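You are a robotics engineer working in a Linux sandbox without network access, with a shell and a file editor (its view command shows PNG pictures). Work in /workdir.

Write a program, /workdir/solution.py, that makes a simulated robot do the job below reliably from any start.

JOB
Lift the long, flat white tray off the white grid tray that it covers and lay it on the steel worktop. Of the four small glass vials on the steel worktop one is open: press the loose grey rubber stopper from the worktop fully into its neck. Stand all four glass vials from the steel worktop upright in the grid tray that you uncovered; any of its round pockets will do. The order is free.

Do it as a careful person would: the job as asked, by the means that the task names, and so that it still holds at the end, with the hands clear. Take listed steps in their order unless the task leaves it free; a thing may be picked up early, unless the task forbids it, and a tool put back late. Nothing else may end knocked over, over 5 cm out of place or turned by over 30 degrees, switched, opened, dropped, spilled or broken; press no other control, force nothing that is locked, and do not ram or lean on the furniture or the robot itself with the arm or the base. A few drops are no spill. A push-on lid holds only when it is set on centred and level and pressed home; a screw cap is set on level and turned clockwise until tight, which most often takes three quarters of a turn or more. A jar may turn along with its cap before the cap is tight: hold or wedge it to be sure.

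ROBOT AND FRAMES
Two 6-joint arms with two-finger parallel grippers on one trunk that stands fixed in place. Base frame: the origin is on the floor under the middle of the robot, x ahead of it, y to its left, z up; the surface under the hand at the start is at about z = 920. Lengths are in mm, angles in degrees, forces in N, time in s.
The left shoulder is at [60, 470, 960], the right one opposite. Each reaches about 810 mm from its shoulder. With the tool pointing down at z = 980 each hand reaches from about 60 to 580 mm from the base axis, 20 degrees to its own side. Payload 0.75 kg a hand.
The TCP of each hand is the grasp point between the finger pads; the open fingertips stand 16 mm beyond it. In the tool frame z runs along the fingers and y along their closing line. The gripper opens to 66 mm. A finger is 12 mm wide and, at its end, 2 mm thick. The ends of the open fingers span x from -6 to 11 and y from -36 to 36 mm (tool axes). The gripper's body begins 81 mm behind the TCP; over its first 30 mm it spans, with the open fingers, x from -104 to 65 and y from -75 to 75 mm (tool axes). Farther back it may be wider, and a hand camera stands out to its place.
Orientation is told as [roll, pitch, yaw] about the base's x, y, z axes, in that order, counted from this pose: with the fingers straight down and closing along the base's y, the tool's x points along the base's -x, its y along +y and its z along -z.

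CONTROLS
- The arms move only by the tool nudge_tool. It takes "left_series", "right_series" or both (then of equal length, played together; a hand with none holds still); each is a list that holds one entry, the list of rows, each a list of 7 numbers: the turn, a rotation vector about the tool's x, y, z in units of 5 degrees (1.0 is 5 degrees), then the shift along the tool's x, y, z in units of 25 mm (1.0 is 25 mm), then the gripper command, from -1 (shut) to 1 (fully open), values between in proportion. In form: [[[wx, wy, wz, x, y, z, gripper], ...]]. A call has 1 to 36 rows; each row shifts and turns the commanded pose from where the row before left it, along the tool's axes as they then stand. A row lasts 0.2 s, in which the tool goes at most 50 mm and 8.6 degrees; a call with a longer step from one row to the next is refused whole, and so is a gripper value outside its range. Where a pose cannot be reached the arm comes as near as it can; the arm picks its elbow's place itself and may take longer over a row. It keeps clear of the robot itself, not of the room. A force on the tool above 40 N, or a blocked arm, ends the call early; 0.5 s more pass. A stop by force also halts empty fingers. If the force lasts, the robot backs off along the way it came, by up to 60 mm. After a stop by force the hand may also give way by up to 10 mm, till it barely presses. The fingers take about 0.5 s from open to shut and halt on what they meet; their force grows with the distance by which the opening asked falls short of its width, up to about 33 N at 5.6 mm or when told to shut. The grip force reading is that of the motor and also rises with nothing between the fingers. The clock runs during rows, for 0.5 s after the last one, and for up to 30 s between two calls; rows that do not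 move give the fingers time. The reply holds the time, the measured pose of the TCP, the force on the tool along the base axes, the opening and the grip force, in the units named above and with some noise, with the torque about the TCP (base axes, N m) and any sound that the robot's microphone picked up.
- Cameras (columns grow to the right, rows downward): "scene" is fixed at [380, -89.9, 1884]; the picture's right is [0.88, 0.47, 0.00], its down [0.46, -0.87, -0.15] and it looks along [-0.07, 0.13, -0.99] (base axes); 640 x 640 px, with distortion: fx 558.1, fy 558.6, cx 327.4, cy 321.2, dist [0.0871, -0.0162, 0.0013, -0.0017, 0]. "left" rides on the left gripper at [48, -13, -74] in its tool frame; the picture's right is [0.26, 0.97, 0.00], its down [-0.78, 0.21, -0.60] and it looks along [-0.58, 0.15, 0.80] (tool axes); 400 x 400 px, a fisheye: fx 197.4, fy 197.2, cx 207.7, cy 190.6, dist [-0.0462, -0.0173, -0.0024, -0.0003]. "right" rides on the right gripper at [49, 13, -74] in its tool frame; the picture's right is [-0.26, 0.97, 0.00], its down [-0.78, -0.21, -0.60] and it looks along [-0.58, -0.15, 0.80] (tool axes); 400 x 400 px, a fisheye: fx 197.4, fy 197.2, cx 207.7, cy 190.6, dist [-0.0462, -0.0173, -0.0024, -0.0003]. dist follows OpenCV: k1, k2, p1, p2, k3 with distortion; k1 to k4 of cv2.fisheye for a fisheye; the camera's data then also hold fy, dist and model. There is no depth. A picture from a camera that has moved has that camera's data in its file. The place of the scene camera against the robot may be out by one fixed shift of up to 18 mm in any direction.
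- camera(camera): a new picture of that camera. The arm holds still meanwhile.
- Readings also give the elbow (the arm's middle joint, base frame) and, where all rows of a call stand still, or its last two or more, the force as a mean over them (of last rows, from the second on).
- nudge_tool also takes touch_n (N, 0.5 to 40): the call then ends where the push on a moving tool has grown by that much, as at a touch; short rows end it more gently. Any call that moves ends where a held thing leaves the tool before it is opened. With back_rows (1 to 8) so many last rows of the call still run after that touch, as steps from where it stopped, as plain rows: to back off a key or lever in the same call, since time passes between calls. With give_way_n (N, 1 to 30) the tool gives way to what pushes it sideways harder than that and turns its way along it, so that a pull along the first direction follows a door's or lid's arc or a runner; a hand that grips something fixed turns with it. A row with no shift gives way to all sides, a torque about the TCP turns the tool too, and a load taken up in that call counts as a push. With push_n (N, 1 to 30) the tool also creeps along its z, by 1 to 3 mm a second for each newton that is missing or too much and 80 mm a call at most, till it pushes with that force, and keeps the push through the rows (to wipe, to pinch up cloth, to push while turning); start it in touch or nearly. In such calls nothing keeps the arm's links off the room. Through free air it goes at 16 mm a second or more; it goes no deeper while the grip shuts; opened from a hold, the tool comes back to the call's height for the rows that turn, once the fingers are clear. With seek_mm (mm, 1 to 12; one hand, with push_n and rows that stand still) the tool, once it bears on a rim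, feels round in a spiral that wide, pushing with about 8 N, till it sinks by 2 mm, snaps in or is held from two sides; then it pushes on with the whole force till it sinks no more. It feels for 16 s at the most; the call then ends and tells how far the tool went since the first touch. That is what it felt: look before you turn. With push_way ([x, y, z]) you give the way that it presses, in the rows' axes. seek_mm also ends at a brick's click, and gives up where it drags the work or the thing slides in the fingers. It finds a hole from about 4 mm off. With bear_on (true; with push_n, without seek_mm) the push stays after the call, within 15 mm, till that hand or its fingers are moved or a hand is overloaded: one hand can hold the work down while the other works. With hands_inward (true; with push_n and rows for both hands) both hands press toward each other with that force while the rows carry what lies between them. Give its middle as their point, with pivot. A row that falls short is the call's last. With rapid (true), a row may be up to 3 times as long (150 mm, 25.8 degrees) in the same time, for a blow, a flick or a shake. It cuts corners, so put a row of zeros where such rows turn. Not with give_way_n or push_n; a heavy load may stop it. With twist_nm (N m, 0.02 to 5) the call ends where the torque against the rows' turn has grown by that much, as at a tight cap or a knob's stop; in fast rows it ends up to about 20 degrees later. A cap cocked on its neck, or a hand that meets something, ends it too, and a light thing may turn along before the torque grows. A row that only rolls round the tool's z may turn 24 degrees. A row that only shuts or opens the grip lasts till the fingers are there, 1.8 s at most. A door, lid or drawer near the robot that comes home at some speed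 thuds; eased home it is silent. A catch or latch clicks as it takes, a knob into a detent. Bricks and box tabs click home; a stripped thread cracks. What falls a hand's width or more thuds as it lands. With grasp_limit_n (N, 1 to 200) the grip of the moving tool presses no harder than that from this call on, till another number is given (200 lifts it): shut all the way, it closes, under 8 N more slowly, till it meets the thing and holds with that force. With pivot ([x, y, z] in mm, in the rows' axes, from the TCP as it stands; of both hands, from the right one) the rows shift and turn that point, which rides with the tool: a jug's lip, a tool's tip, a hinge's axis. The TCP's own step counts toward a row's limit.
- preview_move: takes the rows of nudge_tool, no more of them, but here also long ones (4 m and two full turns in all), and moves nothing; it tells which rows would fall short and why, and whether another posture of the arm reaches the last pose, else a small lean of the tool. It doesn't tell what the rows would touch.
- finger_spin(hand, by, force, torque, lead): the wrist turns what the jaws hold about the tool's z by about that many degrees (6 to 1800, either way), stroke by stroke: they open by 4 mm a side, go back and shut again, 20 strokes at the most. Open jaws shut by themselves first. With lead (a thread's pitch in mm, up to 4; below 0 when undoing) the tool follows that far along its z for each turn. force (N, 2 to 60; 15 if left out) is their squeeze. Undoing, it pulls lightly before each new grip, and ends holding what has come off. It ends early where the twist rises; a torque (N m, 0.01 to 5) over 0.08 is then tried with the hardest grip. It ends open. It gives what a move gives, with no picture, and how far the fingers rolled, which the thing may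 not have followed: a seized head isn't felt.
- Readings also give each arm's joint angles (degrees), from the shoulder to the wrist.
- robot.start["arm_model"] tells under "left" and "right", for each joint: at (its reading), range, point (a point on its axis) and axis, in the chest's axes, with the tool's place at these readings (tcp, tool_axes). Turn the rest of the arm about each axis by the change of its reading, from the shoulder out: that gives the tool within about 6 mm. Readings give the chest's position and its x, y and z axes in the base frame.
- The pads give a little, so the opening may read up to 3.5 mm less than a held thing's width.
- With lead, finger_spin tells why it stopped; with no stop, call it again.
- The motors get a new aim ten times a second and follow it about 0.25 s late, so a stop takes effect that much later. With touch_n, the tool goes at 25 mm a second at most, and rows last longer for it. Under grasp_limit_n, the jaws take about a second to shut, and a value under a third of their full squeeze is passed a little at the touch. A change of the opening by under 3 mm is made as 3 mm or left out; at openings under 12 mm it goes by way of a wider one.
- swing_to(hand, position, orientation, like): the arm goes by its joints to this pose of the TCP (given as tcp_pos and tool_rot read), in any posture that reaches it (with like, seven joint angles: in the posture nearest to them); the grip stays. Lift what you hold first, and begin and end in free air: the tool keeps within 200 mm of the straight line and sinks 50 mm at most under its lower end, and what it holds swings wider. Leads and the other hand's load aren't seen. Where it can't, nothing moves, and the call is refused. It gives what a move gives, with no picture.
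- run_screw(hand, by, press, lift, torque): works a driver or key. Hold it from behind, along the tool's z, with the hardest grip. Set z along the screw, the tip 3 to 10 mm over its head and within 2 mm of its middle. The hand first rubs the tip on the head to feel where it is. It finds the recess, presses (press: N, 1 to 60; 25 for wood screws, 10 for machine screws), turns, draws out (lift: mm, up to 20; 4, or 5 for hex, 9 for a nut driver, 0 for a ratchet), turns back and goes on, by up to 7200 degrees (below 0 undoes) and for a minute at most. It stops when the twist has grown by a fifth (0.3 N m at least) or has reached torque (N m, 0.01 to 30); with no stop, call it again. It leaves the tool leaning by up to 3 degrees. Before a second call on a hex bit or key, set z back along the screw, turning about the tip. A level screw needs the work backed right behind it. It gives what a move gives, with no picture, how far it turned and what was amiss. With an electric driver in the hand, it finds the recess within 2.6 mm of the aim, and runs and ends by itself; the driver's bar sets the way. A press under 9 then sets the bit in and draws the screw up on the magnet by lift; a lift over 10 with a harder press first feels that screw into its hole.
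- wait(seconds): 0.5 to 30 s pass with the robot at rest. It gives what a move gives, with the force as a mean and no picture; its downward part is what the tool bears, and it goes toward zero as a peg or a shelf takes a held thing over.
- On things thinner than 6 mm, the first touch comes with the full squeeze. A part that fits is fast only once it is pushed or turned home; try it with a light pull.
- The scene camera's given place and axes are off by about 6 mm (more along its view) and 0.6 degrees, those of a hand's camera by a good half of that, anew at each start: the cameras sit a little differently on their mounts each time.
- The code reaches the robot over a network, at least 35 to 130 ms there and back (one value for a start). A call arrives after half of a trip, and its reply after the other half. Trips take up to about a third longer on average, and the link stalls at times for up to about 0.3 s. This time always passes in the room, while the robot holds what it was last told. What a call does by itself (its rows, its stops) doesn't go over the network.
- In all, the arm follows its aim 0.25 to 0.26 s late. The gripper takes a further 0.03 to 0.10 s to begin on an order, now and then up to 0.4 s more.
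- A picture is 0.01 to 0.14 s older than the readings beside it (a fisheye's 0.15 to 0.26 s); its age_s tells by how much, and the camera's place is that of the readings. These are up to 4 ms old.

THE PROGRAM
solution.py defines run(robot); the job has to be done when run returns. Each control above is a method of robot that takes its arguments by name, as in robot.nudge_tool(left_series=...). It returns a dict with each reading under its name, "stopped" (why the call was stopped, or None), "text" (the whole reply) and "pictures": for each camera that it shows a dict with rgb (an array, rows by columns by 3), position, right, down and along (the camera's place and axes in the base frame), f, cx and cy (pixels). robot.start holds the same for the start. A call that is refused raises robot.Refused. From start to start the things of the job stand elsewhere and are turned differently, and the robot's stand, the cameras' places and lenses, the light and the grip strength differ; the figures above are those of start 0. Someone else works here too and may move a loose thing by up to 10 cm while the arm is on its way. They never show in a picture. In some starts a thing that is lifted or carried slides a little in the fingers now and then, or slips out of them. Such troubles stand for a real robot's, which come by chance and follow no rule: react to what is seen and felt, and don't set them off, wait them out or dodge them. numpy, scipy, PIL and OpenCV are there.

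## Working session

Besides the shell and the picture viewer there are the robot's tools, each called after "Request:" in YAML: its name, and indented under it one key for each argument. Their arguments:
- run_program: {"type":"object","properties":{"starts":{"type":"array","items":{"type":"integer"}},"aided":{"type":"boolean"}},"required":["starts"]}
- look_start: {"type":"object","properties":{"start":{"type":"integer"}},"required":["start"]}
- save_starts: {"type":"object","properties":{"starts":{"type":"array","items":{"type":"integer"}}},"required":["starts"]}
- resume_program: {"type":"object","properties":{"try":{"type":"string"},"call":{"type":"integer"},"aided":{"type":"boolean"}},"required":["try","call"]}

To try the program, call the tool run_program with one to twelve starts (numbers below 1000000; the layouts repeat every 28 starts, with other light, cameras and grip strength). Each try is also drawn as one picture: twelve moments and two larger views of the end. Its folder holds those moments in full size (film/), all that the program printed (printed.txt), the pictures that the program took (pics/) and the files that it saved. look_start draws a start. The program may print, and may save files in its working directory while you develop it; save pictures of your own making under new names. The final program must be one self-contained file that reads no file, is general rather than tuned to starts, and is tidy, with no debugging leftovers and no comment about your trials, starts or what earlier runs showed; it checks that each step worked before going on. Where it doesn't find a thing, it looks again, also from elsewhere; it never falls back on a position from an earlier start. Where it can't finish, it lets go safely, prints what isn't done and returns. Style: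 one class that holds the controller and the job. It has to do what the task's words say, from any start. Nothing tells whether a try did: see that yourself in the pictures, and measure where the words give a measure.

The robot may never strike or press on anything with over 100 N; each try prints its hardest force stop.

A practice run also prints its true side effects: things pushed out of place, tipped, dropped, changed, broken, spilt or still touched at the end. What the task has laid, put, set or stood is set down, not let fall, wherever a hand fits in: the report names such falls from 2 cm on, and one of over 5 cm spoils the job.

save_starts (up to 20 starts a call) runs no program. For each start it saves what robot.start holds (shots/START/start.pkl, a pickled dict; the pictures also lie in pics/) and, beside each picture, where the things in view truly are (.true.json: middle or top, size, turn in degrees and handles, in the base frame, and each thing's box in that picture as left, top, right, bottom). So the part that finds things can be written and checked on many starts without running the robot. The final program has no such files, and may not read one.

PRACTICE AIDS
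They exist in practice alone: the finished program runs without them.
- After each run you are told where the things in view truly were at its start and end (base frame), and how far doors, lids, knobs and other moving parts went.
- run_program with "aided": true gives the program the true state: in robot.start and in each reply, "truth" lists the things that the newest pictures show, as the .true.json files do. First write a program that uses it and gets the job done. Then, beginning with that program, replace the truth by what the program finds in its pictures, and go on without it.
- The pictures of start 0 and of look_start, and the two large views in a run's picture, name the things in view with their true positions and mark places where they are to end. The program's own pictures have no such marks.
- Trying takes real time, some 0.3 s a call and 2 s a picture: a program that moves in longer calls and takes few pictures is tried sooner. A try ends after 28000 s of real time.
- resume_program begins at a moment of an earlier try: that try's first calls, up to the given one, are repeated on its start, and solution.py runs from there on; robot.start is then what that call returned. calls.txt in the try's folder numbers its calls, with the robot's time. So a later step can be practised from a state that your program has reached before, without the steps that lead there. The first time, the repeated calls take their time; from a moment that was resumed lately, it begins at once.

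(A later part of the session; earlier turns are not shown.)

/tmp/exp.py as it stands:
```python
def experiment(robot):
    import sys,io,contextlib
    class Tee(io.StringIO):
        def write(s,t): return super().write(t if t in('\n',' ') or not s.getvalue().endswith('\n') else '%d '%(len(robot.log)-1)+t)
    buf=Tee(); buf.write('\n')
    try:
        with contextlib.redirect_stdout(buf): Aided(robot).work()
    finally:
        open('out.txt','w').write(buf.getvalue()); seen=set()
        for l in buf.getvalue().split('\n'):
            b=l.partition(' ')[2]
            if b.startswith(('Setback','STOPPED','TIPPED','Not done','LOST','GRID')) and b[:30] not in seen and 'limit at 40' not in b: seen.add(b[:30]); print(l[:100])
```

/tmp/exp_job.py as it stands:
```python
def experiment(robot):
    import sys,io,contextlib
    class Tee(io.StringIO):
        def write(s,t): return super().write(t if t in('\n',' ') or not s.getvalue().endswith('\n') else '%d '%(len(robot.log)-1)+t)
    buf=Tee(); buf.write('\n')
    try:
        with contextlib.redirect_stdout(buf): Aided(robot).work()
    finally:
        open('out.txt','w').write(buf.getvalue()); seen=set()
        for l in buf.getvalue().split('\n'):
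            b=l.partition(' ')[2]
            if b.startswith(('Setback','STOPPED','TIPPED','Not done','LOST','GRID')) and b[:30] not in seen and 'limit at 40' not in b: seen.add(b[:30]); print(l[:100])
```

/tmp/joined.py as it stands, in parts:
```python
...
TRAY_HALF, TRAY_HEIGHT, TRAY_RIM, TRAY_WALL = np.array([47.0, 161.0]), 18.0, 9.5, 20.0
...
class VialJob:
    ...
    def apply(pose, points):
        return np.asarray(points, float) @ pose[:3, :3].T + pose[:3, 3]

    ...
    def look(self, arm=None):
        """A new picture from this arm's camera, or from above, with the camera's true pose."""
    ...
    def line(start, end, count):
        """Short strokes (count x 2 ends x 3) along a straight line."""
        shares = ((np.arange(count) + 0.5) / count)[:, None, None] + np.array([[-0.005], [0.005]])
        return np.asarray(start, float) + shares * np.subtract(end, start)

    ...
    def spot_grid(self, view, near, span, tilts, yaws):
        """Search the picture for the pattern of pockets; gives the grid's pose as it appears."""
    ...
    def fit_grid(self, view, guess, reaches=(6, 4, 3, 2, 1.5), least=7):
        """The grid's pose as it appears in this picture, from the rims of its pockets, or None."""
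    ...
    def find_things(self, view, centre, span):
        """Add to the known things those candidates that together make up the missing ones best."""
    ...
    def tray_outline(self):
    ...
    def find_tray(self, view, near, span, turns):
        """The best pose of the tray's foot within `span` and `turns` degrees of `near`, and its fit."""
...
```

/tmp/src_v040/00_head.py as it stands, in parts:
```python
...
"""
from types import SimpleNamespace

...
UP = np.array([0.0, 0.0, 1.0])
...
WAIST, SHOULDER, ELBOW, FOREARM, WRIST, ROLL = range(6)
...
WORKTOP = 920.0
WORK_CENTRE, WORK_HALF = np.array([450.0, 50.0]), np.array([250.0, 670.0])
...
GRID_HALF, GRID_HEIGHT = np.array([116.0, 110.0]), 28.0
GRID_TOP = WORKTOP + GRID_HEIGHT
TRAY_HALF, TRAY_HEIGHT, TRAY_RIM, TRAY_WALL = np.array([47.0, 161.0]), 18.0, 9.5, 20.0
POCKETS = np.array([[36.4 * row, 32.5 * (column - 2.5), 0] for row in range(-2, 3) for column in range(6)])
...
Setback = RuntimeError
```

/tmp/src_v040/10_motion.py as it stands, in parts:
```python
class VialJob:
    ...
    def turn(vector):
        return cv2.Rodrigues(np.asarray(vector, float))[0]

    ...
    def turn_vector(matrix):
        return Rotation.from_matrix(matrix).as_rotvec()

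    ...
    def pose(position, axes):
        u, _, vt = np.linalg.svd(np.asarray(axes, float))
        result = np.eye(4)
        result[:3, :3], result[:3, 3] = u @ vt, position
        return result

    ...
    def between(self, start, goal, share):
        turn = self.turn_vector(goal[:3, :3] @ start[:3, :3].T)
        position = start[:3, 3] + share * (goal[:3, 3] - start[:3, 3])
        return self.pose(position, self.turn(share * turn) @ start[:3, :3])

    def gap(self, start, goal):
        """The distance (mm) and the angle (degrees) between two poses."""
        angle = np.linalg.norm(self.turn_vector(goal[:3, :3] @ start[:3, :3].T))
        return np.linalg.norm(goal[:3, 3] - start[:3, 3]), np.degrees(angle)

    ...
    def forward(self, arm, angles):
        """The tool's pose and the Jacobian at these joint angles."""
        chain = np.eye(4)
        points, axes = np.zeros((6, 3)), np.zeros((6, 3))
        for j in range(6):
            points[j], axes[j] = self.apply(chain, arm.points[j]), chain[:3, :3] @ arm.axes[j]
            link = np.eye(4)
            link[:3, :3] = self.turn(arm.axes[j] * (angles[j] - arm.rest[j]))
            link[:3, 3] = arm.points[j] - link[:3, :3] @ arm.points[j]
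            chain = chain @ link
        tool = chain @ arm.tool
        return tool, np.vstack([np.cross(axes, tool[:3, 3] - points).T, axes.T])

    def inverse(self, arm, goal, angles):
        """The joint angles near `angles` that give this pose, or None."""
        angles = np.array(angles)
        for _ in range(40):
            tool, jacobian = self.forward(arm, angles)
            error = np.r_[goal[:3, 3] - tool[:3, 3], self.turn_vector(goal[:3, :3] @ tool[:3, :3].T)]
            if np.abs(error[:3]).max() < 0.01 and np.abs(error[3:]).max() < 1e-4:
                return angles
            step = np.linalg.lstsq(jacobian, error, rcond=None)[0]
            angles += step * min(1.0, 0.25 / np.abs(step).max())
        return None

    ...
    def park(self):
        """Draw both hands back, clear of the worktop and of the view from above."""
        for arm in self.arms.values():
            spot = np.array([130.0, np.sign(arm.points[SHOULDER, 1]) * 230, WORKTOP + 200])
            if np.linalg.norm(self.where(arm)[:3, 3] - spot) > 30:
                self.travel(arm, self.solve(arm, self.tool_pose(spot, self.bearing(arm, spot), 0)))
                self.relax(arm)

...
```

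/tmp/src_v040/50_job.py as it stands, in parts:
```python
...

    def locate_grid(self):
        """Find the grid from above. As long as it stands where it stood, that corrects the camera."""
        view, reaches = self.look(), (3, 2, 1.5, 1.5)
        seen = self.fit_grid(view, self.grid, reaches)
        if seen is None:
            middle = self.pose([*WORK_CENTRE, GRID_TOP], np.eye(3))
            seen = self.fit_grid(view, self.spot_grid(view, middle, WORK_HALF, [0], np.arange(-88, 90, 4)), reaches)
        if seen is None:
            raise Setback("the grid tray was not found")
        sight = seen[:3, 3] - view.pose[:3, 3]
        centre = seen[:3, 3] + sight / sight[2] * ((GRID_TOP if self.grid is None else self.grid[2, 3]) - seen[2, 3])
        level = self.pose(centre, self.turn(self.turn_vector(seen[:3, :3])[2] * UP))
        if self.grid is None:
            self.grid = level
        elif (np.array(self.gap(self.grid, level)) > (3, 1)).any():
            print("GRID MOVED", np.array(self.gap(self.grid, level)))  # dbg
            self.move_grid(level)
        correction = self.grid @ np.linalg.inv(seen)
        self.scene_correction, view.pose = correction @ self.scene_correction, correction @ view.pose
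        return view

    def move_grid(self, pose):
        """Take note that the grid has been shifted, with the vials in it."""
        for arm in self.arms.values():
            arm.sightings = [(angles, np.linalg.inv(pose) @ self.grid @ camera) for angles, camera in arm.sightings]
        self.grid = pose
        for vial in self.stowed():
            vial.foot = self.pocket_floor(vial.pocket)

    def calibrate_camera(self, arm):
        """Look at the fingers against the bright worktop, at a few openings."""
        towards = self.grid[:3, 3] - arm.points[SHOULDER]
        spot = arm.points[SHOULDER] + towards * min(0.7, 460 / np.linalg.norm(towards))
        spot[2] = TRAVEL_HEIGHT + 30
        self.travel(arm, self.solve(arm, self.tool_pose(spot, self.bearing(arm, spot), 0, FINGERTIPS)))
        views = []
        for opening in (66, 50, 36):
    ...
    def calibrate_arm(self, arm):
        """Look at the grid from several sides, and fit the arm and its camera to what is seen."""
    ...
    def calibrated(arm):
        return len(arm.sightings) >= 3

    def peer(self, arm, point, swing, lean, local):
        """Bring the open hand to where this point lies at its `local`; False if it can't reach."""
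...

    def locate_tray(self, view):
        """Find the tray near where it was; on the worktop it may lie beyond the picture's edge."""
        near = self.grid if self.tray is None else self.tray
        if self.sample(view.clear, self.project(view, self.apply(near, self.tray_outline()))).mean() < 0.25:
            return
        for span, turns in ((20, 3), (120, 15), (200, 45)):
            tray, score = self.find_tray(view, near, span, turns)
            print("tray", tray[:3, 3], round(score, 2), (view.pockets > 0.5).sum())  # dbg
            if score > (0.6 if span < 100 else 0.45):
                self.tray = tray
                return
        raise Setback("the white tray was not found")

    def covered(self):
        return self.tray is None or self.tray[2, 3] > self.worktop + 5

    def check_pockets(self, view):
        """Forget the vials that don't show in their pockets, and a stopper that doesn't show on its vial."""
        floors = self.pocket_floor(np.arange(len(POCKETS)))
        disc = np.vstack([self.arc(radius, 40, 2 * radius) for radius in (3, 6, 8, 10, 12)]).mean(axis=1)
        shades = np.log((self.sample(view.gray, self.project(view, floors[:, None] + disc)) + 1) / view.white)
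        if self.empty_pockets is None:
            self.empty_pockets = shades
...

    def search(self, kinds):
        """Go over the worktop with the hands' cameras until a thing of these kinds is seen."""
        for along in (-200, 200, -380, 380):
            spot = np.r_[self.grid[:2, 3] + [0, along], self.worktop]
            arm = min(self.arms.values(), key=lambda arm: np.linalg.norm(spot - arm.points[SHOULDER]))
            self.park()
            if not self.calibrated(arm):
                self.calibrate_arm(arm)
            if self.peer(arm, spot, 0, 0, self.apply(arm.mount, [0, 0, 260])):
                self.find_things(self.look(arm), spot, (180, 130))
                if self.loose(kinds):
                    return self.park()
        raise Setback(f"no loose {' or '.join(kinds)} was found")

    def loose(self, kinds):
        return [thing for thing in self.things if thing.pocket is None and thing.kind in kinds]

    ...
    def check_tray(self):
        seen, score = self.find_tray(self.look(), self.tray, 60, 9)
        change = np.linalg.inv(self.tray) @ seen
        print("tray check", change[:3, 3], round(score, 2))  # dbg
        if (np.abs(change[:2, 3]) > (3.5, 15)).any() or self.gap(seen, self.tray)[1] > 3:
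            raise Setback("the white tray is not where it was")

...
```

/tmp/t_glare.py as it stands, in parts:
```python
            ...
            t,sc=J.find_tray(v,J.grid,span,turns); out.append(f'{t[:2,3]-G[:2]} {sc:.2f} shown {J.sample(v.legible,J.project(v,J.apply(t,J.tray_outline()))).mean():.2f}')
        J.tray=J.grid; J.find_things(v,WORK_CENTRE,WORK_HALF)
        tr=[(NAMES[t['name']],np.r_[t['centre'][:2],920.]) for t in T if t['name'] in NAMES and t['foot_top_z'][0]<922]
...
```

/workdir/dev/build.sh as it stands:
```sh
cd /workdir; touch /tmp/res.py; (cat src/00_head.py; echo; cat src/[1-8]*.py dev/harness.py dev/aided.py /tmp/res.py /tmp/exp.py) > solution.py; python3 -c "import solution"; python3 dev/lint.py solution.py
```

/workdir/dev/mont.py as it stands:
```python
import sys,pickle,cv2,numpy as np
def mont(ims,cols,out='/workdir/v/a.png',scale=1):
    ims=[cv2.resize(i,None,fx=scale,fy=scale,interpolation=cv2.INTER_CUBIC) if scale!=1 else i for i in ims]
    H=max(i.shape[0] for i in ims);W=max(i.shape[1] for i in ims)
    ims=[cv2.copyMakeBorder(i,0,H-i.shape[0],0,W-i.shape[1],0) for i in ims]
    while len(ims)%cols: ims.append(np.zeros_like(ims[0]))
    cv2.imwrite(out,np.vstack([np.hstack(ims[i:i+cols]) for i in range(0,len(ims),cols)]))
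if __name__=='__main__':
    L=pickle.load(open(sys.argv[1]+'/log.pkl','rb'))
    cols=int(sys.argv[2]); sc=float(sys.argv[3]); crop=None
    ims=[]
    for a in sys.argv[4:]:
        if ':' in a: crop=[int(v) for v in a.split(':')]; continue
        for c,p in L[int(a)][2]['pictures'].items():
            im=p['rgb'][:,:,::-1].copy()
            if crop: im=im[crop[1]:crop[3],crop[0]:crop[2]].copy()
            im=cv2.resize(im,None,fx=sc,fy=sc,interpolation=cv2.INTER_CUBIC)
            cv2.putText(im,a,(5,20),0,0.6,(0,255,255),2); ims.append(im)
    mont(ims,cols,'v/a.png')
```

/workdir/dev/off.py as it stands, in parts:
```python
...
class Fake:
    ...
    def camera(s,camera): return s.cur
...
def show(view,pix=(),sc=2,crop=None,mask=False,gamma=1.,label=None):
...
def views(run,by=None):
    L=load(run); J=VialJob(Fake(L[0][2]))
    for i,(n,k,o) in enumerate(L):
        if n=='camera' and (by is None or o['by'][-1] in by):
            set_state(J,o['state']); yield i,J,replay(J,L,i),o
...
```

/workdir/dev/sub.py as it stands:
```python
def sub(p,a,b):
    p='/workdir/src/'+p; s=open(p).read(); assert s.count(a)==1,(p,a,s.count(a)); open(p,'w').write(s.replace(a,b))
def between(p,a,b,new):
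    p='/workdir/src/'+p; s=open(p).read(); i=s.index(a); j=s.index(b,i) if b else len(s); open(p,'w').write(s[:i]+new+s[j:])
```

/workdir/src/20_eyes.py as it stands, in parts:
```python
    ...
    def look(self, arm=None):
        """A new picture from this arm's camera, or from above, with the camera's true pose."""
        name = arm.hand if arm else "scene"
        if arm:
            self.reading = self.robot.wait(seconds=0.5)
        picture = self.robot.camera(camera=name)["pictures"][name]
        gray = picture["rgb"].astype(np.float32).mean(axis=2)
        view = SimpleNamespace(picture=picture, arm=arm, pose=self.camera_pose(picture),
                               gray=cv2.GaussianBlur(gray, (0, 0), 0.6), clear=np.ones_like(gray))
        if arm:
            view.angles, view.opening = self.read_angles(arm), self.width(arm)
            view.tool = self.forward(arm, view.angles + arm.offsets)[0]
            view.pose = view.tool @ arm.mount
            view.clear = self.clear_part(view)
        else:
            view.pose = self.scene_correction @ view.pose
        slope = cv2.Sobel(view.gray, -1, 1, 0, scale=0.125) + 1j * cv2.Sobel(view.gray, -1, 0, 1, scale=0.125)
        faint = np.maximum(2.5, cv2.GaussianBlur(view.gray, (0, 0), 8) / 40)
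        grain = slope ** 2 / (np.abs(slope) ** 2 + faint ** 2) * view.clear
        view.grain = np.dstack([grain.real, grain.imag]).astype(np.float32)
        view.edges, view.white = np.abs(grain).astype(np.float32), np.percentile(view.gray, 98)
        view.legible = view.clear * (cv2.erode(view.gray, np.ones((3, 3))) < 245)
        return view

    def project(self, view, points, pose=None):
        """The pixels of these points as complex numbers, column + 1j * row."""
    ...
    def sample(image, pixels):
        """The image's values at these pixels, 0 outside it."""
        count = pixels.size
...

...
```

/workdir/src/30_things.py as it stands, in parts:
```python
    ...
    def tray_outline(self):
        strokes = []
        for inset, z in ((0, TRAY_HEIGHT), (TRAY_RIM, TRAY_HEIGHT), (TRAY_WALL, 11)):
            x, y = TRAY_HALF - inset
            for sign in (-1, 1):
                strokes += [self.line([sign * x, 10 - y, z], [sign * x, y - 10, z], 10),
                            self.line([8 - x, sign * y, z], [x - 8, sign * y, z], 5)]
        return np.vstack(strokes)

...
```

```bash
cd /workdir && cat > /tmp/e.py <<'E'
exec(open('/workdir/dev/sub.py').read())
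sub('20_eyes.py','''        view.edges, view.white = np.abs(grain).astype(np.float32), np.percentile(view.gray, 98)
        view.legible = view.clear * (cv2.erode(view.gray, np.ones((3, 3))) < 245)
''','''        view.edges = np.abs(grain).astype(np.float32)
        burnt = cv2.erode(view.gray, np.ones((3, 3))) > 245
        view.legible, view.white = view.clear * ~burnt, np.percentile(view.gray, 98) * (1 + 2 * burnt.mean())
''')
sub('50_job.py','''        if self.sample(view.clear, self.project(view, self.apply(near, self.tray_outline()))).mean() < 0.25:
            return
        for span, turns in ((20, 3), (120, 15), (200, 45)):''','''        shown = self.sample(view.clear, self.project(view, self.apply(near, self.tray_outline()))).mean()
        if shown < 0.25:
            return
        for span, turns in ((20, 3), (120, 15), (200, 45)):''')
E
python3 /tmp/e.py; (python3 /tmp/t_glare.py 8 | grep -v " 0 1 err.*missed \[\]" | cut -c1-60,105-200 > /tmp/o1 &  (python3 dev/t_find.py 0; python3 dev/t_find.py 1) > /tmp/o2; wait); cat /tmp/o1 /tmp/o2
```

```text
036_start220 0.5 1.31 err [-20.   5.] 12 ['[ 0.  0.] 0.67 shed [] found 5
036_start220 0.75 1.76 err [-20.   5.] 12 ['[ 0.  0.] 0.70 s missed [] found 5
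036_start221 0.5 1.23 err [ -3. -15.] 12 ['[ 0.  0.] 0.74 shed [] found 5
036_start221 0.75 1.48 err [ -2. -15.] 12 ['[ 0.8  0. ] 0.8281'] missed [] found 5
036_start222 0.5 1.46 err [ 10. -12.] 12 ['[-13.4   0. ] 0.68'] missed [] found 5
036_start222 0.75 1.89 err [ 10. -12.] 12 ['[-14.2  -9.2] 0.56'] missed [] found 5
036_start223 0.5 1.52 err [-13. -23.] 12 ['[ 0.   0.8] 0.71 missed [] found 5
036_start223 0.75 1.94 err [-13. -23.] 11 ['[ 0.   2.5] 0.68 missed [] found 5
036_start224 0.5 1.18 err [-8.  5.] 12 ['[ 0.  0.] 0.66 show [] found 5
036_start224 0.75 1.39 err [-8.  5.] 12 ['[ 2.5  0. ] 0.80 s missed [] found 5
036_start225 0.5 1.43 err [-1.  7.] 12 ['[ 0.  0.] 0.77 show [] found 5
036_start225 0.75 1.63 err [-1.  7.] 12 ['[ 0.  -0.8] 0.74 s'] missed [] found 5
036_start226 0.5 1.45 err [ 3. -8.] 12 ['[ 0.   0.8] 0.76 shssed [] found 5
036_start226 0.75 1.81 err [ 3. -8.] 12 ['[ 0.  0.] 0.70 shoissed [] found 5
036_start227 0.5 1.3 err [ 3.  1.] 12 ['[ 0.  0.] 0.73 shown['stoppered vial'] found 5
036_start227 0.75 1.79 err [ 3. -0.] 11 ['[ 0.  -9.2] 0.64 s missed [] found 5
2.2661735495341193
open vial 58 [ 0.62  0.68  0.78] false 2 [ 0.52  0.46] on others 0 []
stoppered vial 213 [ 0.64  0.73  0.83] false 7 [ 0.46  0.45  0.45  0.44] on others 48 [ 0.76  0.72  0.71  0.71]
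stopper 75 [ 0.7   0.74  0.82] false 31 [ 0.57  0.55  0.53  0.51] on others 174 [ 0.84  0.82  0.81  0.81]
2.2756616169092605
open vial 56 [ 0.61  0.67  0.76] false 5 [ 0.55  0.47  0.44  0.43] on others 0 []
stoppered vial 216 [ 0.56  0.73  0.84] false 4 [ 0.43  0.43  0.42  0.42] on others 52 [ 0.77  0.72  0.72  0.7 ]
stopper 79 [ 0.71  0.74  0.82] false 35 [ 0.59  0.58  0.54  0.53] on others 178 [ 0.86  0.85  0.83  0.82]
```

```bash
cd /workdir && cat > /tmp/a.py <<'E'
exec(open('/workdir/dev/off.py').read())
ims=[]
for run in sorted(os.listdir('/workdir/runs')):
    if run[:3]<'036' or not os.path.exists(f'/workdir/runs/{run}/out.txt'): continue
    out=[]
    for i,J,v,o in views(run,['calibrate_arm']):
        if i>40: break
        if len(v.arm.sightings)<2: continue
        t,sc=J.find_tray(v,J.grid,25,3); out.append(f'{(t-J.grid)[:2,3]} {sc:.2f}')
        if run[-2:] in('64','21','30') and len(ims)<9: ims.append(show(v,[J.project(v,J.apply(t,J.tray_outline().mean(1)))],sc=1.3,label=run))
    print(run,out)
mont(ims,3)
E
time python3 /tmp/a.py
```

```text
036_start220 ['[ 0.8  0. ] 0.82', '[ 0.8  3.3] 0.83', '[-10.   -5.8] 0.69']
036_start221 ['[ 0.  -0.8] 0.62', '[ 0.   3.7] 0.68', '[-10.   -4.2] 0.68']
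036_start222 ['[ 0.  0.] 0.84', '[ 0.8  1.3] 0.83', '[-10.   -5.8] 0.73']
036_start223 ['[-0.8 -0.8] 0.79', '[ 0.8  1.7] 0.81', '[-10.   -5.8] 0.78']
036_start224 ['[ 0.  -0.8] 0.82', '[ 0.8  8.5] 0.84', '[-9.2  0. ] 0.68']
036_start225 ['[-0.8 -2.5] 0.73', '[ 0.8  0.9] 0.78', '[-10.   -5.8] 0.69']
036_start226 ['[ 0.  0.] 0.75', '[ 0.8  8.3] 0.86', '[-10.  -5.] 0.79']
036_start227 ['[ 0.  -0.8] 0.83', '[ 0.8  9.3] 0.87', '[ 0.  0.] 0.69']
036_start228 ['[ 0.  -1.2] 0.78', '[  0.  -21.7] 0.74', '[-10.8  -6.3] 0.71']
036_start229 ['[ 0.  -0.8] 0.83', '[ 0.8  2.5] 0.82', '[-10.   -6.3] 0.70']
036_start230 ['[-0.8  0. ] 0.77', '[ 0.   9.2] 0.83', '[-10.   -7.5] 0.71']
036_start231 ['[ 0.  0.] 0.78', '[ 0.8  8.5] 0.81', '[-10.   -5.8] 0.82']
037_start147 ['[ 0.  -0.8] 0.80', '[ 0.8  2.5] 0.81', '[-9.2 -1. ] 0.69']
037_start148 ['[-8.  0.] 0.70', '[ 0.8  1.5] 0.78', '[-9.6  0.8] 0.73']
037_start35 ['[-0.8  0. ] 0.86', '[ 0.8  8.8] 0.78', '[-10.  -6.] 0.74']
037_start36 ['[-0.8 -0.8] 0.76', '[ 0.   3.3] 0.82', '[-9.2  0.8] 0.75']
037_start63 ['[ 0.  0.] 0.81', '[ 0.8  2.5] 0.80', '[-10.   -6.7] 0.83']
037_start64 ['[-1.2  0. ] 0.73', '[ 0.   3.3] 0.79', '[-9.2  0. ] 0.71']
037_start91 ['[ 0.8 -0.8] 0.82', '[ 0.   8.3] 0.82', '[-10.   -0.2] 0.79']
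037_start92 ['[-8.8 -0.8] 0.73', '[ 0.  9.] 0.81', '[-9.2  0. ] 0.77']
040_start317 []
040_start64 ['[-0.8 -0.8] 0.71', '[ 0.   1.7] 0.77', '[-10.  -6.] 0.69']
real	0m6.341s
user	0m5.256s
sys	0m0.713s
```

View /workdir/v/a.png

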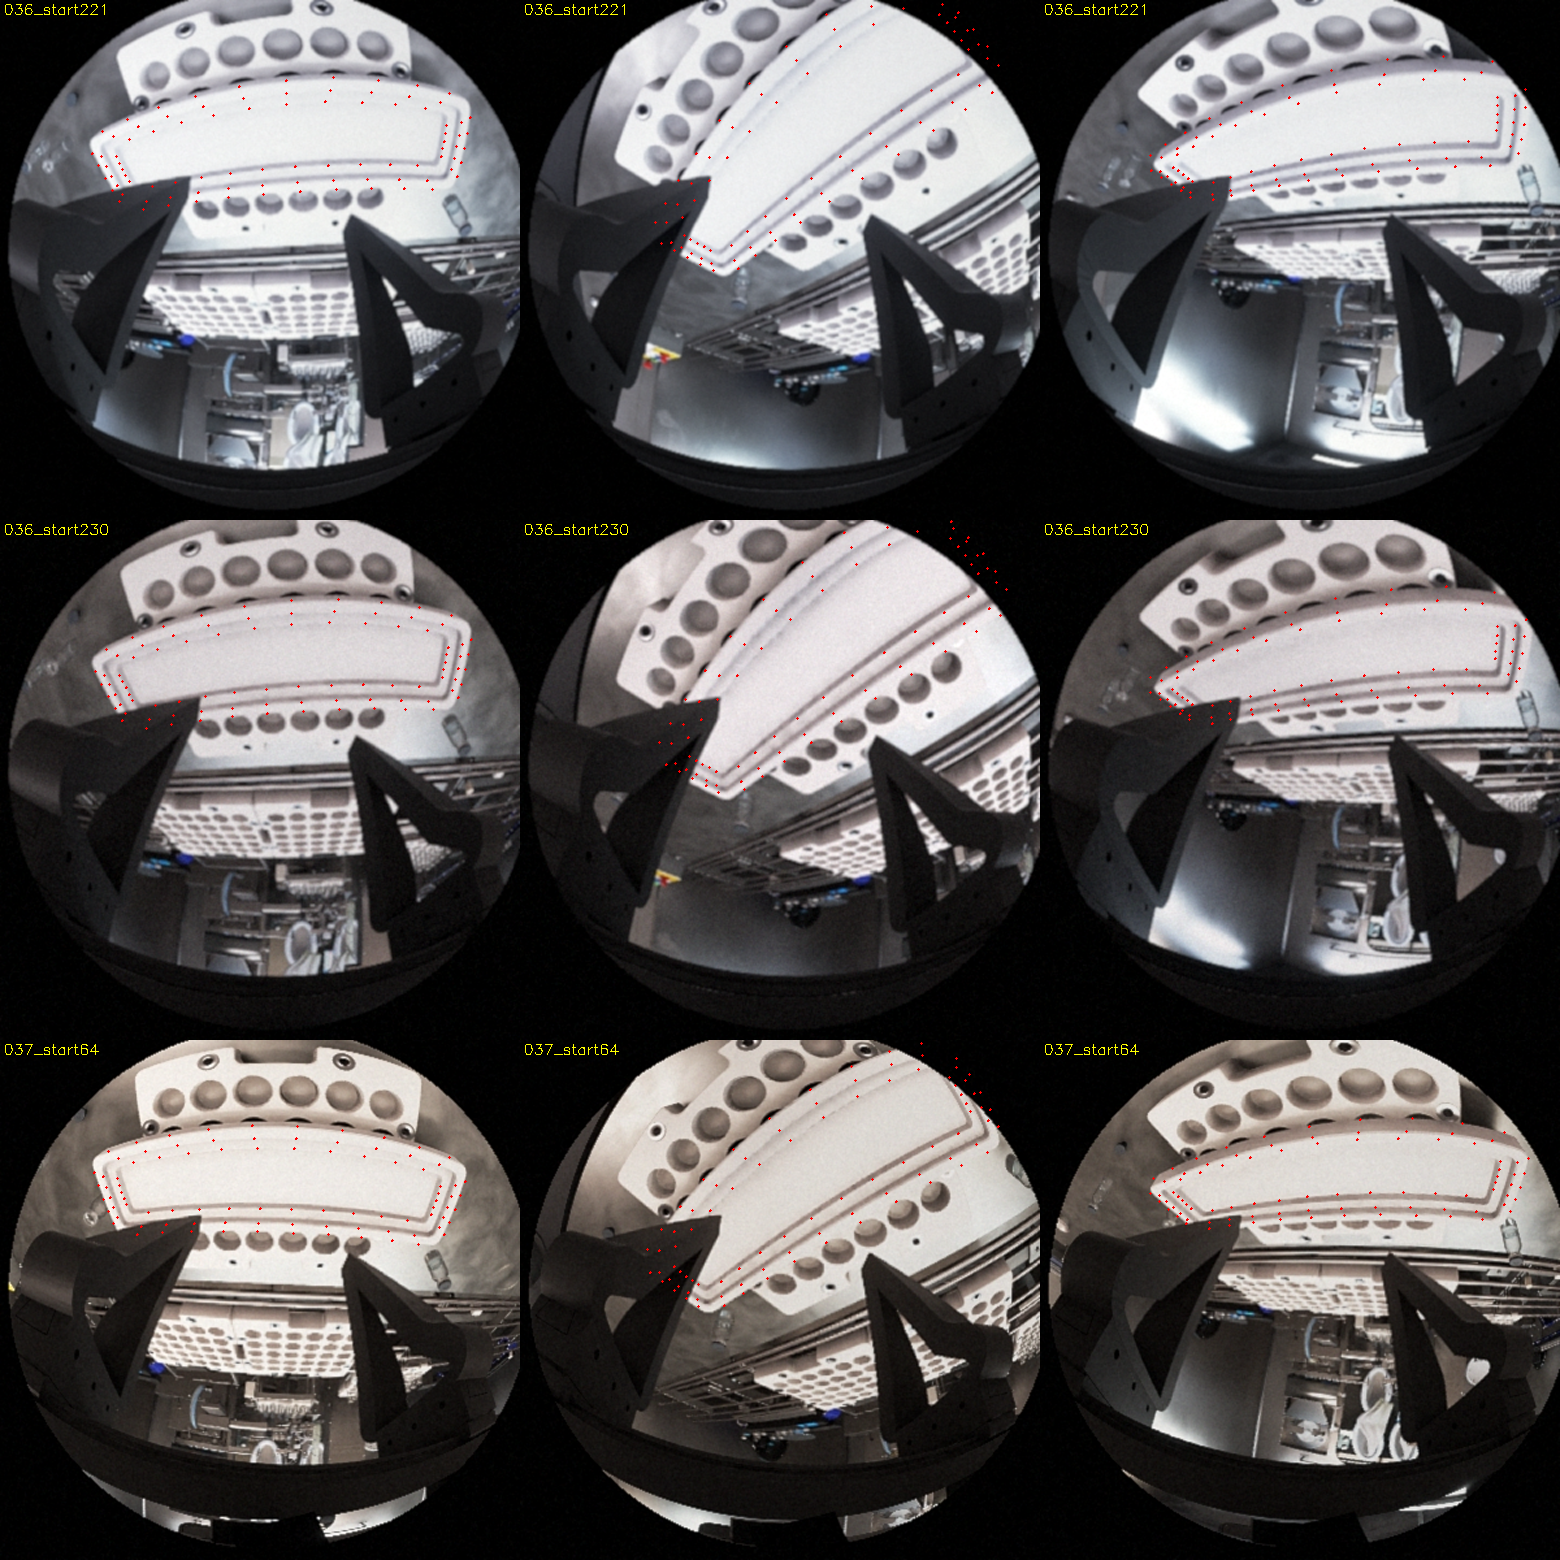

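```bash
cd /workdir && cat > /tmp/e.py <<'E'
exec(open('/workdir/dev/sub.py').read())
sub('30_things.py','''        for inset, z in ((0, TRAY_HEIGHT), (TRAY_RIM, TRAY_HEIGHT), (TRAY_WALL, 11)):
            x, y = TRAY_HALF - inset
            for sign in (-1, 1):
                strokes += [self.line([sign * x, 10 - y, z], [sign * x, y - 10, z], 10),
                            self.line([8 - x, sign * y, z], [x - 8, sign * y, z], 5)]''','''        for inset, z, count in ((0, TRAY_HEIGHT, 8), (TRAY_RIM, TRAY_HEIGHT, 4), (TRAY_WALL, 11, 4)):
            x, y = TRAY_HALF - inset
            for sign in (-1, 1):
                strokes += [self.line([sign * x, 10 - y, z], [sign * x, y - 10, z], 2 * count),
                            self.line([8 - x, sign * y, z], [x - 8, sign * y, z], count)]''')
E
python3 /tmp/e.py; sed -i 's/J.tray=J.grid; J.find_things(v,WORK_CENTRE,WORK_HALF)/print(run,burnt,out); continue/' /tmp/t_glare.py; python3 /tmp/t_glare.py 12 | cut -c4-; python3 /tmp/a.py | head -8
```

```text
_start317 0 ['[ 0.  -2.5] 0.66 shown 0.26', '[-87.5 -30. ] 0.31 shown 0.67']
_start220 0 ['[ 0.  0.] 0.84 shown 1.00', '[ 0.  0.] 0.84 shown 1.00']
_start220 0.5 ['[ 0.  0.] 0.75 shown 0.72', '[ 0.  0.] 0.75 shown 0.72']
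_start220 0.75 ['[ 0.   0.8] 0.63 shown 0.32', '[-84.2  30.8] 0.28 shown 0.78']
_start221 0 ['[ 0.  0.] 0.80 shown 1.00', '[ 0.  0.] 0.80 shown 1.00']
_start221 0.5 ['[ 0.  0.] 0.73 shown 0.49', '[ 0.  0.] 0.73 shown 0.49']
_start221 0.75 ['[ 0.8 -0.8] 0.72 shown 0.26', '[-125.8  -52.5] 0.29 shown 0.78']
_start222 0 ['[ 0.  0.] 0.81 shown 1.00', '[ 0.  0.] 0.81 shown 1.00']
_start222 0.5 ['[ 0.  0.] 0.69 shown 0.49', '[ 0.  0.] 0.69 shown 0.49']
_start222 0.75 ['[-20.8   0. ] 0.42 shown 0.42', '[-83.4  -5.8] 0.32 shown 0.66']
_start223 0 ['[ 0.  0.] 0.81 shown 1.00', '[ 0.  0.] 0.81 shown 1.00']
_start223 0.5 ['[-0.8  0. ] 0.74 shown 0.43', '[-0.8  0. ] 0.74 shown 0.43']
_start223 0.75 ['[-0.8  0. ] 0.58 shown 0.35', '[-120.   -34.2] 0.38 shown 0.57']
_start224 0 ['[ 0.  0.] 0.79 shown 1.00', '[ 0.  0.] 0.79 shown 1.00']
_start224 0.5 ['[ 0.  0.] 0.70 shown 0.63', '[ 0.  0.] 0.70 shown 0.63']
_start224 0.75 ['[  0.8 -12.5] 0.78 shown 0.17', '[ 73.3 -32.5] 0.44 shown 0.46']
_start225 0 ['[ 0.  0.] 0.82 shown 1.00', '[ 0.  0.] 0.82 shown 1.00']
_start225 0.5 ['[ 0.  0.] 0.81 shown 0.41', '[ 0.  0.] 0.81 shown 0.41']
_start225 0.75 ['[ 0.  0.] 0.71 shown 0.28', '[-118.3  -39.2] 0.27 shown 0.76']
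_start226 0 ['[ 0.  0.] 0.75 shown 1.00', '[ 0.  0.] 0.75 shown 1.00']
_start226 0.5 ['[ 0.  0.] 0.70 shown 0.45', '[ 0.  0.] 0.70 shown 0.45']
_start226 0.75 ['[ 0.  0.] 0.58 shown 0.34', '[ 0.  0.] 0.58 shown 0.34']
_start227 0 ['[ 0.  0.] 0.83 shown 1.00', '[ 0.  0.] 0.83 shown 1.00']
_start227 0.5 ['[ 0.  0.] 0.71 shown 0.52', '[ 0.  0.] 0.71 shown 0.52']
_start227 0.75 ['[ 0.   0.8] 0.59 shown 0.31', '[-78.3  29.2] 0.46 shown 0.51']
_start228 0 ['[ 0.  0.] 0.83 shown 1.00', '[ 0.  0.] 0.83 shown 1.00']
_start228 0.5 ['[ 0.  -0.8] 0.72 shown 0.44', '[ 0.  -0.8] 0.72 shown 0.44']
_start228 0.75 ['[ 0.  0.] 0.57 shown 0.35', '[ 0.  0.] 0.57 shown 0.35']
_start229 0 ['[ 0.  0.] 0.83 shown 1.00', '[ 0.  0.] 0.83 shown 1.00']
_start229 0.5 ['[-0.8  0. ] 0.76 shown 0.43', '[-0.8  0. ] 0.76 shown 0.43']
_start229 0.75 ['[ 0.  0.] 0.64 shown 0.32', '[-121.2  -33.7] 0.34 shown 0.69']
_start230 0 ['[ 0.  0.] 0.87 shown 1.00', '[ 0.  0.] 0.87 shown 1.00']
_start230 0.5 ['[ 0.  0.] 0.75 shown 0.55', '[ 0.  0.] 0.75 shown 0.55']
_start230 0.75 ['[ 0.  0.] 0.71 shown 0.31', '[ 0.  0.] 0.71 shown 0.31']
_start231 0 ['[ 0.  0.] 0.78 shown 1.00', '[ 0.  0.] 0.78 shown 1.00']
_start231 0.5 ['[ 0.  0.] 0.66 shown 0.52', '[ 0.  0.] 0.66 shown 0.52']
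_start231 0.75 ['[-20.    0.8] 0.45 shown 0.41', '[-75.  30.] 0.43 shown 0.51']
036_start220 ['[ 0.8  0. ] 0.79', '[ 0.   1.7] 0.79', '[-10.8 -15. ] 0.64']
036_start221 ['[ 0.  0.] 0.64', '[ 0.  0.] 0.66', '[-10.8  -3.8] 0.66']
036_start222 ['[ 0.   0.8] 0.85', '[ 0.8 -0.8] 0.75', '[-10.4  -0.7] 0.69']
036_start223 ['[-0.8 -0.8] 0.81', '[ 0.8  1.6] 0.81', '[-10.  -5.] 0.76']
036_start224 ['[ 0.  -0.8] 0.77', '[ 0.8  0. ] 0.81', '[-0.8 -0.8] 0.70']
036_start225 ['[ 0.  -2.5] 0.73', '[ 0.8  0.8] 0.74', '[-10.8  -5. ] 0.67']
036_start226 ['[ 0.  0.] 0.76', '[ 0.8  1.2] 0.78', '[-8.8 -0.2] 0.76']
036_start227 ['[ 0.  0.] 0.80', '[ 0.8 -0.1] 0.79', '[-8.   0.8] 0.71']
```

```bash
cd /workdir && cat > /tmp/e.py <<'E'
exec(open('/workdir/dev/sub.py').read())
between('50_job.py','    def locate_grid(self):','    def move_grid','''    def locate_grid(self):
        """Find the grid from above. As long as it stands where it stood, that corrects the camera."""
        view, reaches = self.look(), (3, 2, 1.5, 1.5)
        seen = self.fit_grid(view, self.grid, reaches)
        if seen is None:
            middle = self.pose([*WORK_CENTRE, GRID_TOP], np.eye(3))
            seen = self.fit_grid(view, self.spot_grid(view, middle, WORK_HALF, [0], GRID_YAWS), reaches)
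        if seen is None:
            self.search_grid()
            return view
        level = self.levelled(view, seen)
        if self.grid is None:
            self.grid = level
        elif (np.array(self.gap(self.grid, level)) > (3, 1)).any():
            print("GRID MOVED", np.array(self.gap(self.grid, level)))  # dbg
            self.move_grid(level)
        correction = self.grid @ np.linalg.inv(seen)
        self.scene_correction, view.pose = correction @ self.scene_correction, correction @ view.pose
        return view

    def levelled(self, view, seen):
        """The grid's pose as it appears, set level and at its known height along the line of sight."""
        sight, height = seen[:3, 3] - view.pose[:3, 3], GRID_TOP if self.grid is None else self.grid[2, 3]
        return self.pose(seen[:3, 3] + sight / sight[2] * (height - seen[2, 3]),
                         self.turn(self.turn_vector(seen[:3, :3])[2] * UP))

    def search_grid(self):
        """Find the grid with the hands' cameras."""
        for view, spot in self.overviews():
            near = self.pose(spot + GRID_HEIGHT * UP, np.eye(3))
            seen = self.fit_grid(view, self.spot_grid(view, near, (130, 130), (-3, 0, 3), GRID_YAWS), least=9)
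            if seen is not None:
                return self.move_grid(self.levelled(view, seen))
        raise Setback("the grid tray was not found")

''')
between('50_job.py','    def locate_tray(self, view):','    def covered','''    def locate_tray(self, view):
        """Find the tray from above, or else with the hands' cameras, unless it lies beyond the picture's edge."""
        if self.tray is None or self.sample(view.clear, self.project(view, self.apply(self.tray, self.tray_outline()))).mean() > 0.25:
            for view, _ in chain([(view, None)], self.overviews()):
                tray = self.spot_tray(view, 0.45)
                if tray is not None:
                    self.tray = tray
                    return
            raise Setback("the white tray was not found")

    def spot_tray(self, view, least):
        """The tray's pose in this picture, sought ever farther from where it was, or None."""
        near, fits = self.grid if self.tray is None else self.tray, []
        for span, turns, enough in ((20, 3, 0.6), (120, 15, least), (200, 45, least)):
            fits.append(self.find_tray(view, near, span, turns))
            tray, score = max(fits, key=lambda fit: fit[1])
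            print("tray", span, fits[-1][0][:3, 3], round(fits[-1][1], 2))  # dbg
            if score > enough:
                return tray
        return None

''')
between('50_job.py','    def search(self, kinds):','    def loose','''    def overviews(self):
        """Pictures from the hands' cameras high above one spot of the worktop after the other, with the spot."""
        for along in (0, -200, 200, -380, 380):
            spot = np.r_[(WORK_CENTRE if self.grid is None else self.grid[:2, 3]) + [0, along], WORKTOP]
            arm = min(self.arms.values(), key=lambda arm: np.linalg.norm(spot - arm.points[SHOULDER]))
            if self.grid is not None and not self.calibrated(arm):
                self.calibrate_arm(arm)
            if self.peer(arm, spot, 0, 0, self.apply(arm.mount, [0, 0, 260])):
                view = self.look(arm)
                self.park()
                yield view, spot

    def search(self, kinds):
        """Go over the worktop with the hands' cameras until a thing of these kinds is seen."""
        for view, spot in self.overviews():
            self.find_things(view, spot, (180, 130))
            if self.loose(kinds):
                return
        raise Setback(f"no loose {' or '.join(kinds)} was found")

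''')
sub('50_job.py','''        seen, score = self.find_tray(self.look(), self.tray, 60, 9)
        change = np.linalg.inv(self.tray) @ seen
        print("tray check", change[:3, 3], round(score, 2))  # dbg
''','''        seen = self.spot_tray(self.look(), -1)
        change = np.linalg.inv(self.tray) @ seen
''')
sub('00_head.py','from types import','from itertools import chain\nfrom types import')
sub('00_head.py','GRID_TOP = WORKTOP + GRID_HEIGHT\n','GRID_TOP, GRID_YAWS = WORKTOP + GRID_HEIGHT, range(-88, 90, 4)\n')
s=open('/workdir/src/10_motion.py').read()
i=s.index('        chain = np.eye(4)'); j=s.index('    def inverse')
s=s[:i]+s[i:j].replace('chain','frame')+s[j:]; open('/workdir/src/10_motion.py','w').write(s)
E
python3 /tmp/e.py; cat > /tmp/a.py <<'E'
exec(open('/workdir/dev/off.py').read())
for run in sorted(os.listdir('/workdir/runs')):
    if run[:3]<'036' or not os.path.exists(f'/workdir/runs/{run}/out.txt'): continue
    out=[]
    for i,J,v,o in views(run,['check_tray']):
        for span,turns in ((20,3),(120,15)):
            t0=time.time(); t,sc=J.find_tray(v,J.tray,span,turns); out.append(f'{(t-J.tray)[:2,3]} {sc:.2f}')
    print(run,out,round(time.time()-t0,1))
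E
time python3 /tmp/a.py
```

```text
036_start220 ['[ 0.  0.] 0.67', '[ 0.  0.] 0.67', '[ 0.  0.] 0.67', '[ 0.  0.] 0.67'] 3.5
036_start221 ['[ 0.  0.] 0.73', '[ 0.  0.] 0.73', '[ 0.  0.] 0.73', '[ 0.  0.] 0.73'] 3.3
036_start222 ['[ 0.  0.] 0.64', '[ 0.  0.] 0.64', '[ 0.  0.] 0.65', '[ 0.  0.] 0.65'] 3.3
036_start223 ['[ 0.  0.] 0.72', '[ 0.  0.] 0.72', '[ 0.  0.] 0.75', '[ 0.  0.] 0.75'] 3.3
036_start224 ['[ 0.  0.] 0.75', '[ 0.  0.] 0.75', '[ 0.  0.] 0.74', '[ 0.  0.] 0.74'] 3.6
036_start225 ['[ 0.  0.] 0.70', '[ 0.  0.] 0.70', '[ 0.  0.] 0.73', '[ 0.  0.] 0.73'] 3.6
036_start226 ['[ 0.  -0.8] 0.63', '[ 0.  -0.8] 0.63', '[ 0.  0.] 0.63', '[ 0.  0.] 0.63'] 3.6
036_start227 ['[ 0.  -0.8] 0.62', '[ 0.  -0.8] 0.62', '[ 0.  -0.8] 0.62', '[ 0.  -0.8] 0.62'] 3.7
036_start228 ['[ 0.  0.] 0.72', '[ 0.  0.] 0.72', '[ 0.  0.] 0.69', '[ 0.  0.] 0.69'] 3.6
036_start229 ['[ 0.   0.8] 0.73', '[ 0.   0.8] 0.73', '[ 0.  0.] 0.70', '[ 0.  0.] 0.70'] 3.7
036_start230 ['[ 0.  0.] 0.77', '[ 0.  0.] 0.77', '[ 0.  0.] 0.76', '[ 0.  0.] 0.76'] 4.0
036_start231 ['[ 0.   0.8] 0.64', '[ 0.   0.8] 0.64', '[ 0.   0.8] 0.63', '[ 0.   0.8] 0.63'] 3.6
037_start147 ['[ 0.  -0.8] 0.72', '[ 0.  -0.8] 0.72', '[ 0.  -0.8] 0.74', '[ 0.  -0.8] 0.74'] 3.6
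037_start148 ['[ 0.  0.] 0.63', '[ 0.  0.] 0.63', '[ 0.  0.] 0.64', '[ 0.  0.] 0.64'] 3.4
037_start35 ['[ 0.   0.8] 0.73', '[ 0.   0.8] 0.73', '[ 0.   0.8] 0.72', '[ 0.   0.8] 0.72'] 3.4
037_start36 ['[ 0.8  0. ] 0.56', '[ 0.8  0. ] 0.56', '[ 0.  0.] 0.55', '[ 0.  0.] 0.55'] 3.4
037_start63 ['[ 0.  0.] 0.65', '[ 0.  0.] 0.65', '[ 0.  0.] 0.63', '[ 0.  0.] 0.63'] 3.5
037_start64 ['[ 0.  0.] 0.65', '[ 0.  0.] 0.65', '[-0.8  0. ] 0.60', '[-0.8  0. ] 0.60'] 3.5
037_start91 ['[ 0.  0.] 0.66', '[ 0.  0.] 0.66', '[ 0.  0.] 0.67', '[ 0.  0.] 0.67'] 3.3
037_start92 ['[ 0.  -0.8] 0.59', '[ 0.  -0.8] 0.59', '[ 0.   0.8] 0.62', '[ 0.   0.8] 0.62'] 3.8
040_start317 [] 3.8
040_start64 ['[ 0.  0.] 0.62', '[ 0.  0.] 0.62', '[-0.8  0. ] 0.60', '[-0.8  0. ] 0.60'] 3.7
real	2m34.765s
user	2m13.498s
sys	0m21.411s
```

```bash
cd /workdir && cat > /tmp/e.py <<'E'
exec(open('/workdir/dev/sub.py').read())
between('50_job.py','    def locate_grid(self):','    def move_grid','''    def locate_grid(self):
        """Find the grid from above. As long as it stands where it stood, that corrects the camera."""
        view, reaches = self.look(), (3, 2, 1.5, 1.5)
        seen = self.fit_grid(view, self.grid, reaches)
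        if seen is None:
            middle = self.pose([*WORK_CENTRE, GRID_TOP], np.eye(3))
            seen = self.fit_grid(view, self.spot_grid(view, middle, WORK_HALF, [0], GRID_YAWS), reaches)
        if seen is None:
            seen = self.fit_grid(view, self.spot_grid(view, self.search_grid(), (35, 35), [0], (-3, 0, 3)), reaches, 3)
        if seen is None:
            raise Setback("the grid tray does not show from above")
        level = self.levelled(view, seen)
        if self.grid is None:
            self.grid = level
        elif (np.array(self.gap(self.grid, level)) > (3, 1)).any():
            print("GRID MOVED", np.array(self.gap(self.grid, level)))  # dbg
            self.move_grid(level)
        correction = self.grid @ np.linalg.inv(seen)
        self.scene_correction, view.pose = correction @ self.scene_correction, correction @ view.pose
        return view

    def levelled(self, view, seen):
        """The grid's pose as it appears, set level and at its known height along the line of sight."""
        sight, height = seen[:3, 3] - view.pose[:3, 3], GRID_TOP if self.grid is None else self.grid[2, 3]
        return self.pose(seen[:3, 3] + sight / sight[2] * (height - seen[2, 3]),
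                         self.turn(self.turn_vector(seen[:3, :3])[2] * UP))

    def search_grid(self):
        """The grid's rough pose, found with the hands' cameras."""
        for view, spot in self.overviews():
            near = self.pose(spot + GRID_HEIGHT * UP, np.eye(3))
            seen = self.fit_grid(view, self.spot_grid(view, near, (130, 130), (-3, 0, 3), GRID_YAWS))
            if seen is not None:
                return self.levelled(view, seen)
        raise Setback("the grid tray was not found")

''')
E
python3 /tmp/e.py; cp /tmp/exp_job.py /tmp/exp.py; sh dev/build.sh
```

```text
(no output)
```

Request:
run_program:
  starts: [317,332]
  aided: true

```text
start 317: the program ran to its end; ended at 557 s after 341 calls; force stops 0; side effects: none; picture: runs/046_start317/film.png
truly, at the start (base frame, mm): flat white tray middle [430.0, 50.0, 957.0], turned -90.0 degrees; steel worktop top [426.0, 197.0, 920.0], turned -90.0 degrees; glass vial middle [503.0, -263.0, 944.0], turned -6.0 degrees; side grid tray middle [430.0, 50.0, 934.0], turned -90.0 degrees; stoppered vial middle [530.0, 250.0, 944.0], turned -90.0 degrees; stoppered vial middle [520.0, -150.0, 944.0], turned -90.0 degrees; stoppered vial middle [360.0, -250.0, 944.0], turned -90.0 degrees; rubber stopper middle [360.0, -250.0, 966.0], turned -90.0 degrees; rubber stopper middle [330.0, -150.0, 925.0], turned -90.0 degrees; rubber stopper middle [520.0, -150.0, 966.0], turned -90.0 degrees; rubber stopper middle [530.0, 250.0, 966.0], turned -90.0 degrees
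truly, at the end (base frame, mm): flat white tray middle [358.0, 371.0, 929.0], turned -90.0 degrees; steel worktop top [426.0, 197.0, 920.0], turned -90.0 degrees; glass vial middle [358.0, -30.0, 956.0], turned 26.0 degrees; side grid tray middle [430.0, 50.0, 934.0], turned -90.0 degrees; stoppered vial middle [430.0, 131.0, 956.0], turned -111.0 degrees; stoppered vial middle [430.0, -32.0, 956.0], turned -74.0 degrees; stoppered vial middle [502.0, -32.0, 956.0], turned -81.0 degrees; rubber stopper middle [358.0, -30.0, 978.0], turned -83.0 degrees; rubber stopper middle [430.0, 131.0, 978.0], turned -111.0 degrees; rubber stopper middle [430.0, -32.0, 978.0], turned -74.0 degrees; rubber stopper middle [502.0, -32.0, 978.0], turned -81.0 degrees
truly, parts that move: lane stop peg slides from 0 (shut) to 25 (open) mm: 0 at the start, 0 to 0 on the way, 0 at the end; infeed switch turns from 0 (shut) to 60 (open) degrees: 0 at the start, 0 to 0 on the way, 0 at the end; main switch turns from 0 (shut) to 60 (open) degrees: 60 at the start, 60 to 60 on the way, 60 at the end

start 332: the program ran to its end; ended at 560 s after 349 calls; force stops 0; side effects: none; picture: runs/046_start332/film.png
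truly, at the start (base frame, mm): flat white tray middle [430.0, 50.0, 957.0], turned -90.0 degrees; steel worktop top [427.0, 197.0, 920.0], turned -90.0 degrees; glass vial middle [428.0, -271.0, 944.0], turned 54.0 degrees; side grid tray middle [430.0, 50.0, 934.0], turned -90.0 degrees; stoppered vial middle [530.0, 250.0, 944.0], turned -90.0 degrees; stoppered vial middle [520.0, -150.0, 944.0], turned -90.0 degrees; stoppered vial middle [360.0, -250.0, 944.0], turned -90.0 degrees; rubber stopper middle [330.0, -150.0, 925.0], turned -90.0 degrees; rubber stopper middle [360.0, -250.0, 966.0], turned -90.0 degrees; rubber stopper middle [520.0, -150.0, 966.0], turned -90.0 degrees; rubber stopper middle [530.0, 250.0, 966.0], turned -90.0 degrees
truly, at the end (base frame, mm): flat white tray middle [366.0, 429.0, 929.0], turned -91.0 degrees; steel worktop top [427.0, 197.0, 920.0], turned -90.0 degrees; glass vial middle [358.0, -31.0, 956.0], turned 78.0 degrees; side grid tray middle [430.0, 50.0, 934.0], turned -90.0 degrees; stoppered vial middle [429.0, 132.0, 956.0], turned -108.0 degrees; stoppered vial middle [430.0, -32.0, 956.0], turned -75.0 degrees; stoppered vial middle [504.0, -31.0, 956.0], turned -81.0 degrees; rubber stopper middle [358.0, -31.0, 978.0], turned -84.0 degrees; rubber stopper middle [429.0, 132.0, 978.0], turned -108.0 degrees; rubber stopper middle [430.0, -32.0, 978.0], turned -75.0 degrees
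truly, parts that move: lane stop peg slides from 0 (shut) to 25 (open) mm: 0 at the start, 0 to 0 on the way, 0 at the end; infeed switch turns from 0 (shut) to 60 (open) degrees: 0 at the start, 0 to 0 on the way, 0 at the end; main switch turns from 0 (shut) to 60 (open) degrees: 60 at the start, 60 to 60 on the way, 60 at the end
```

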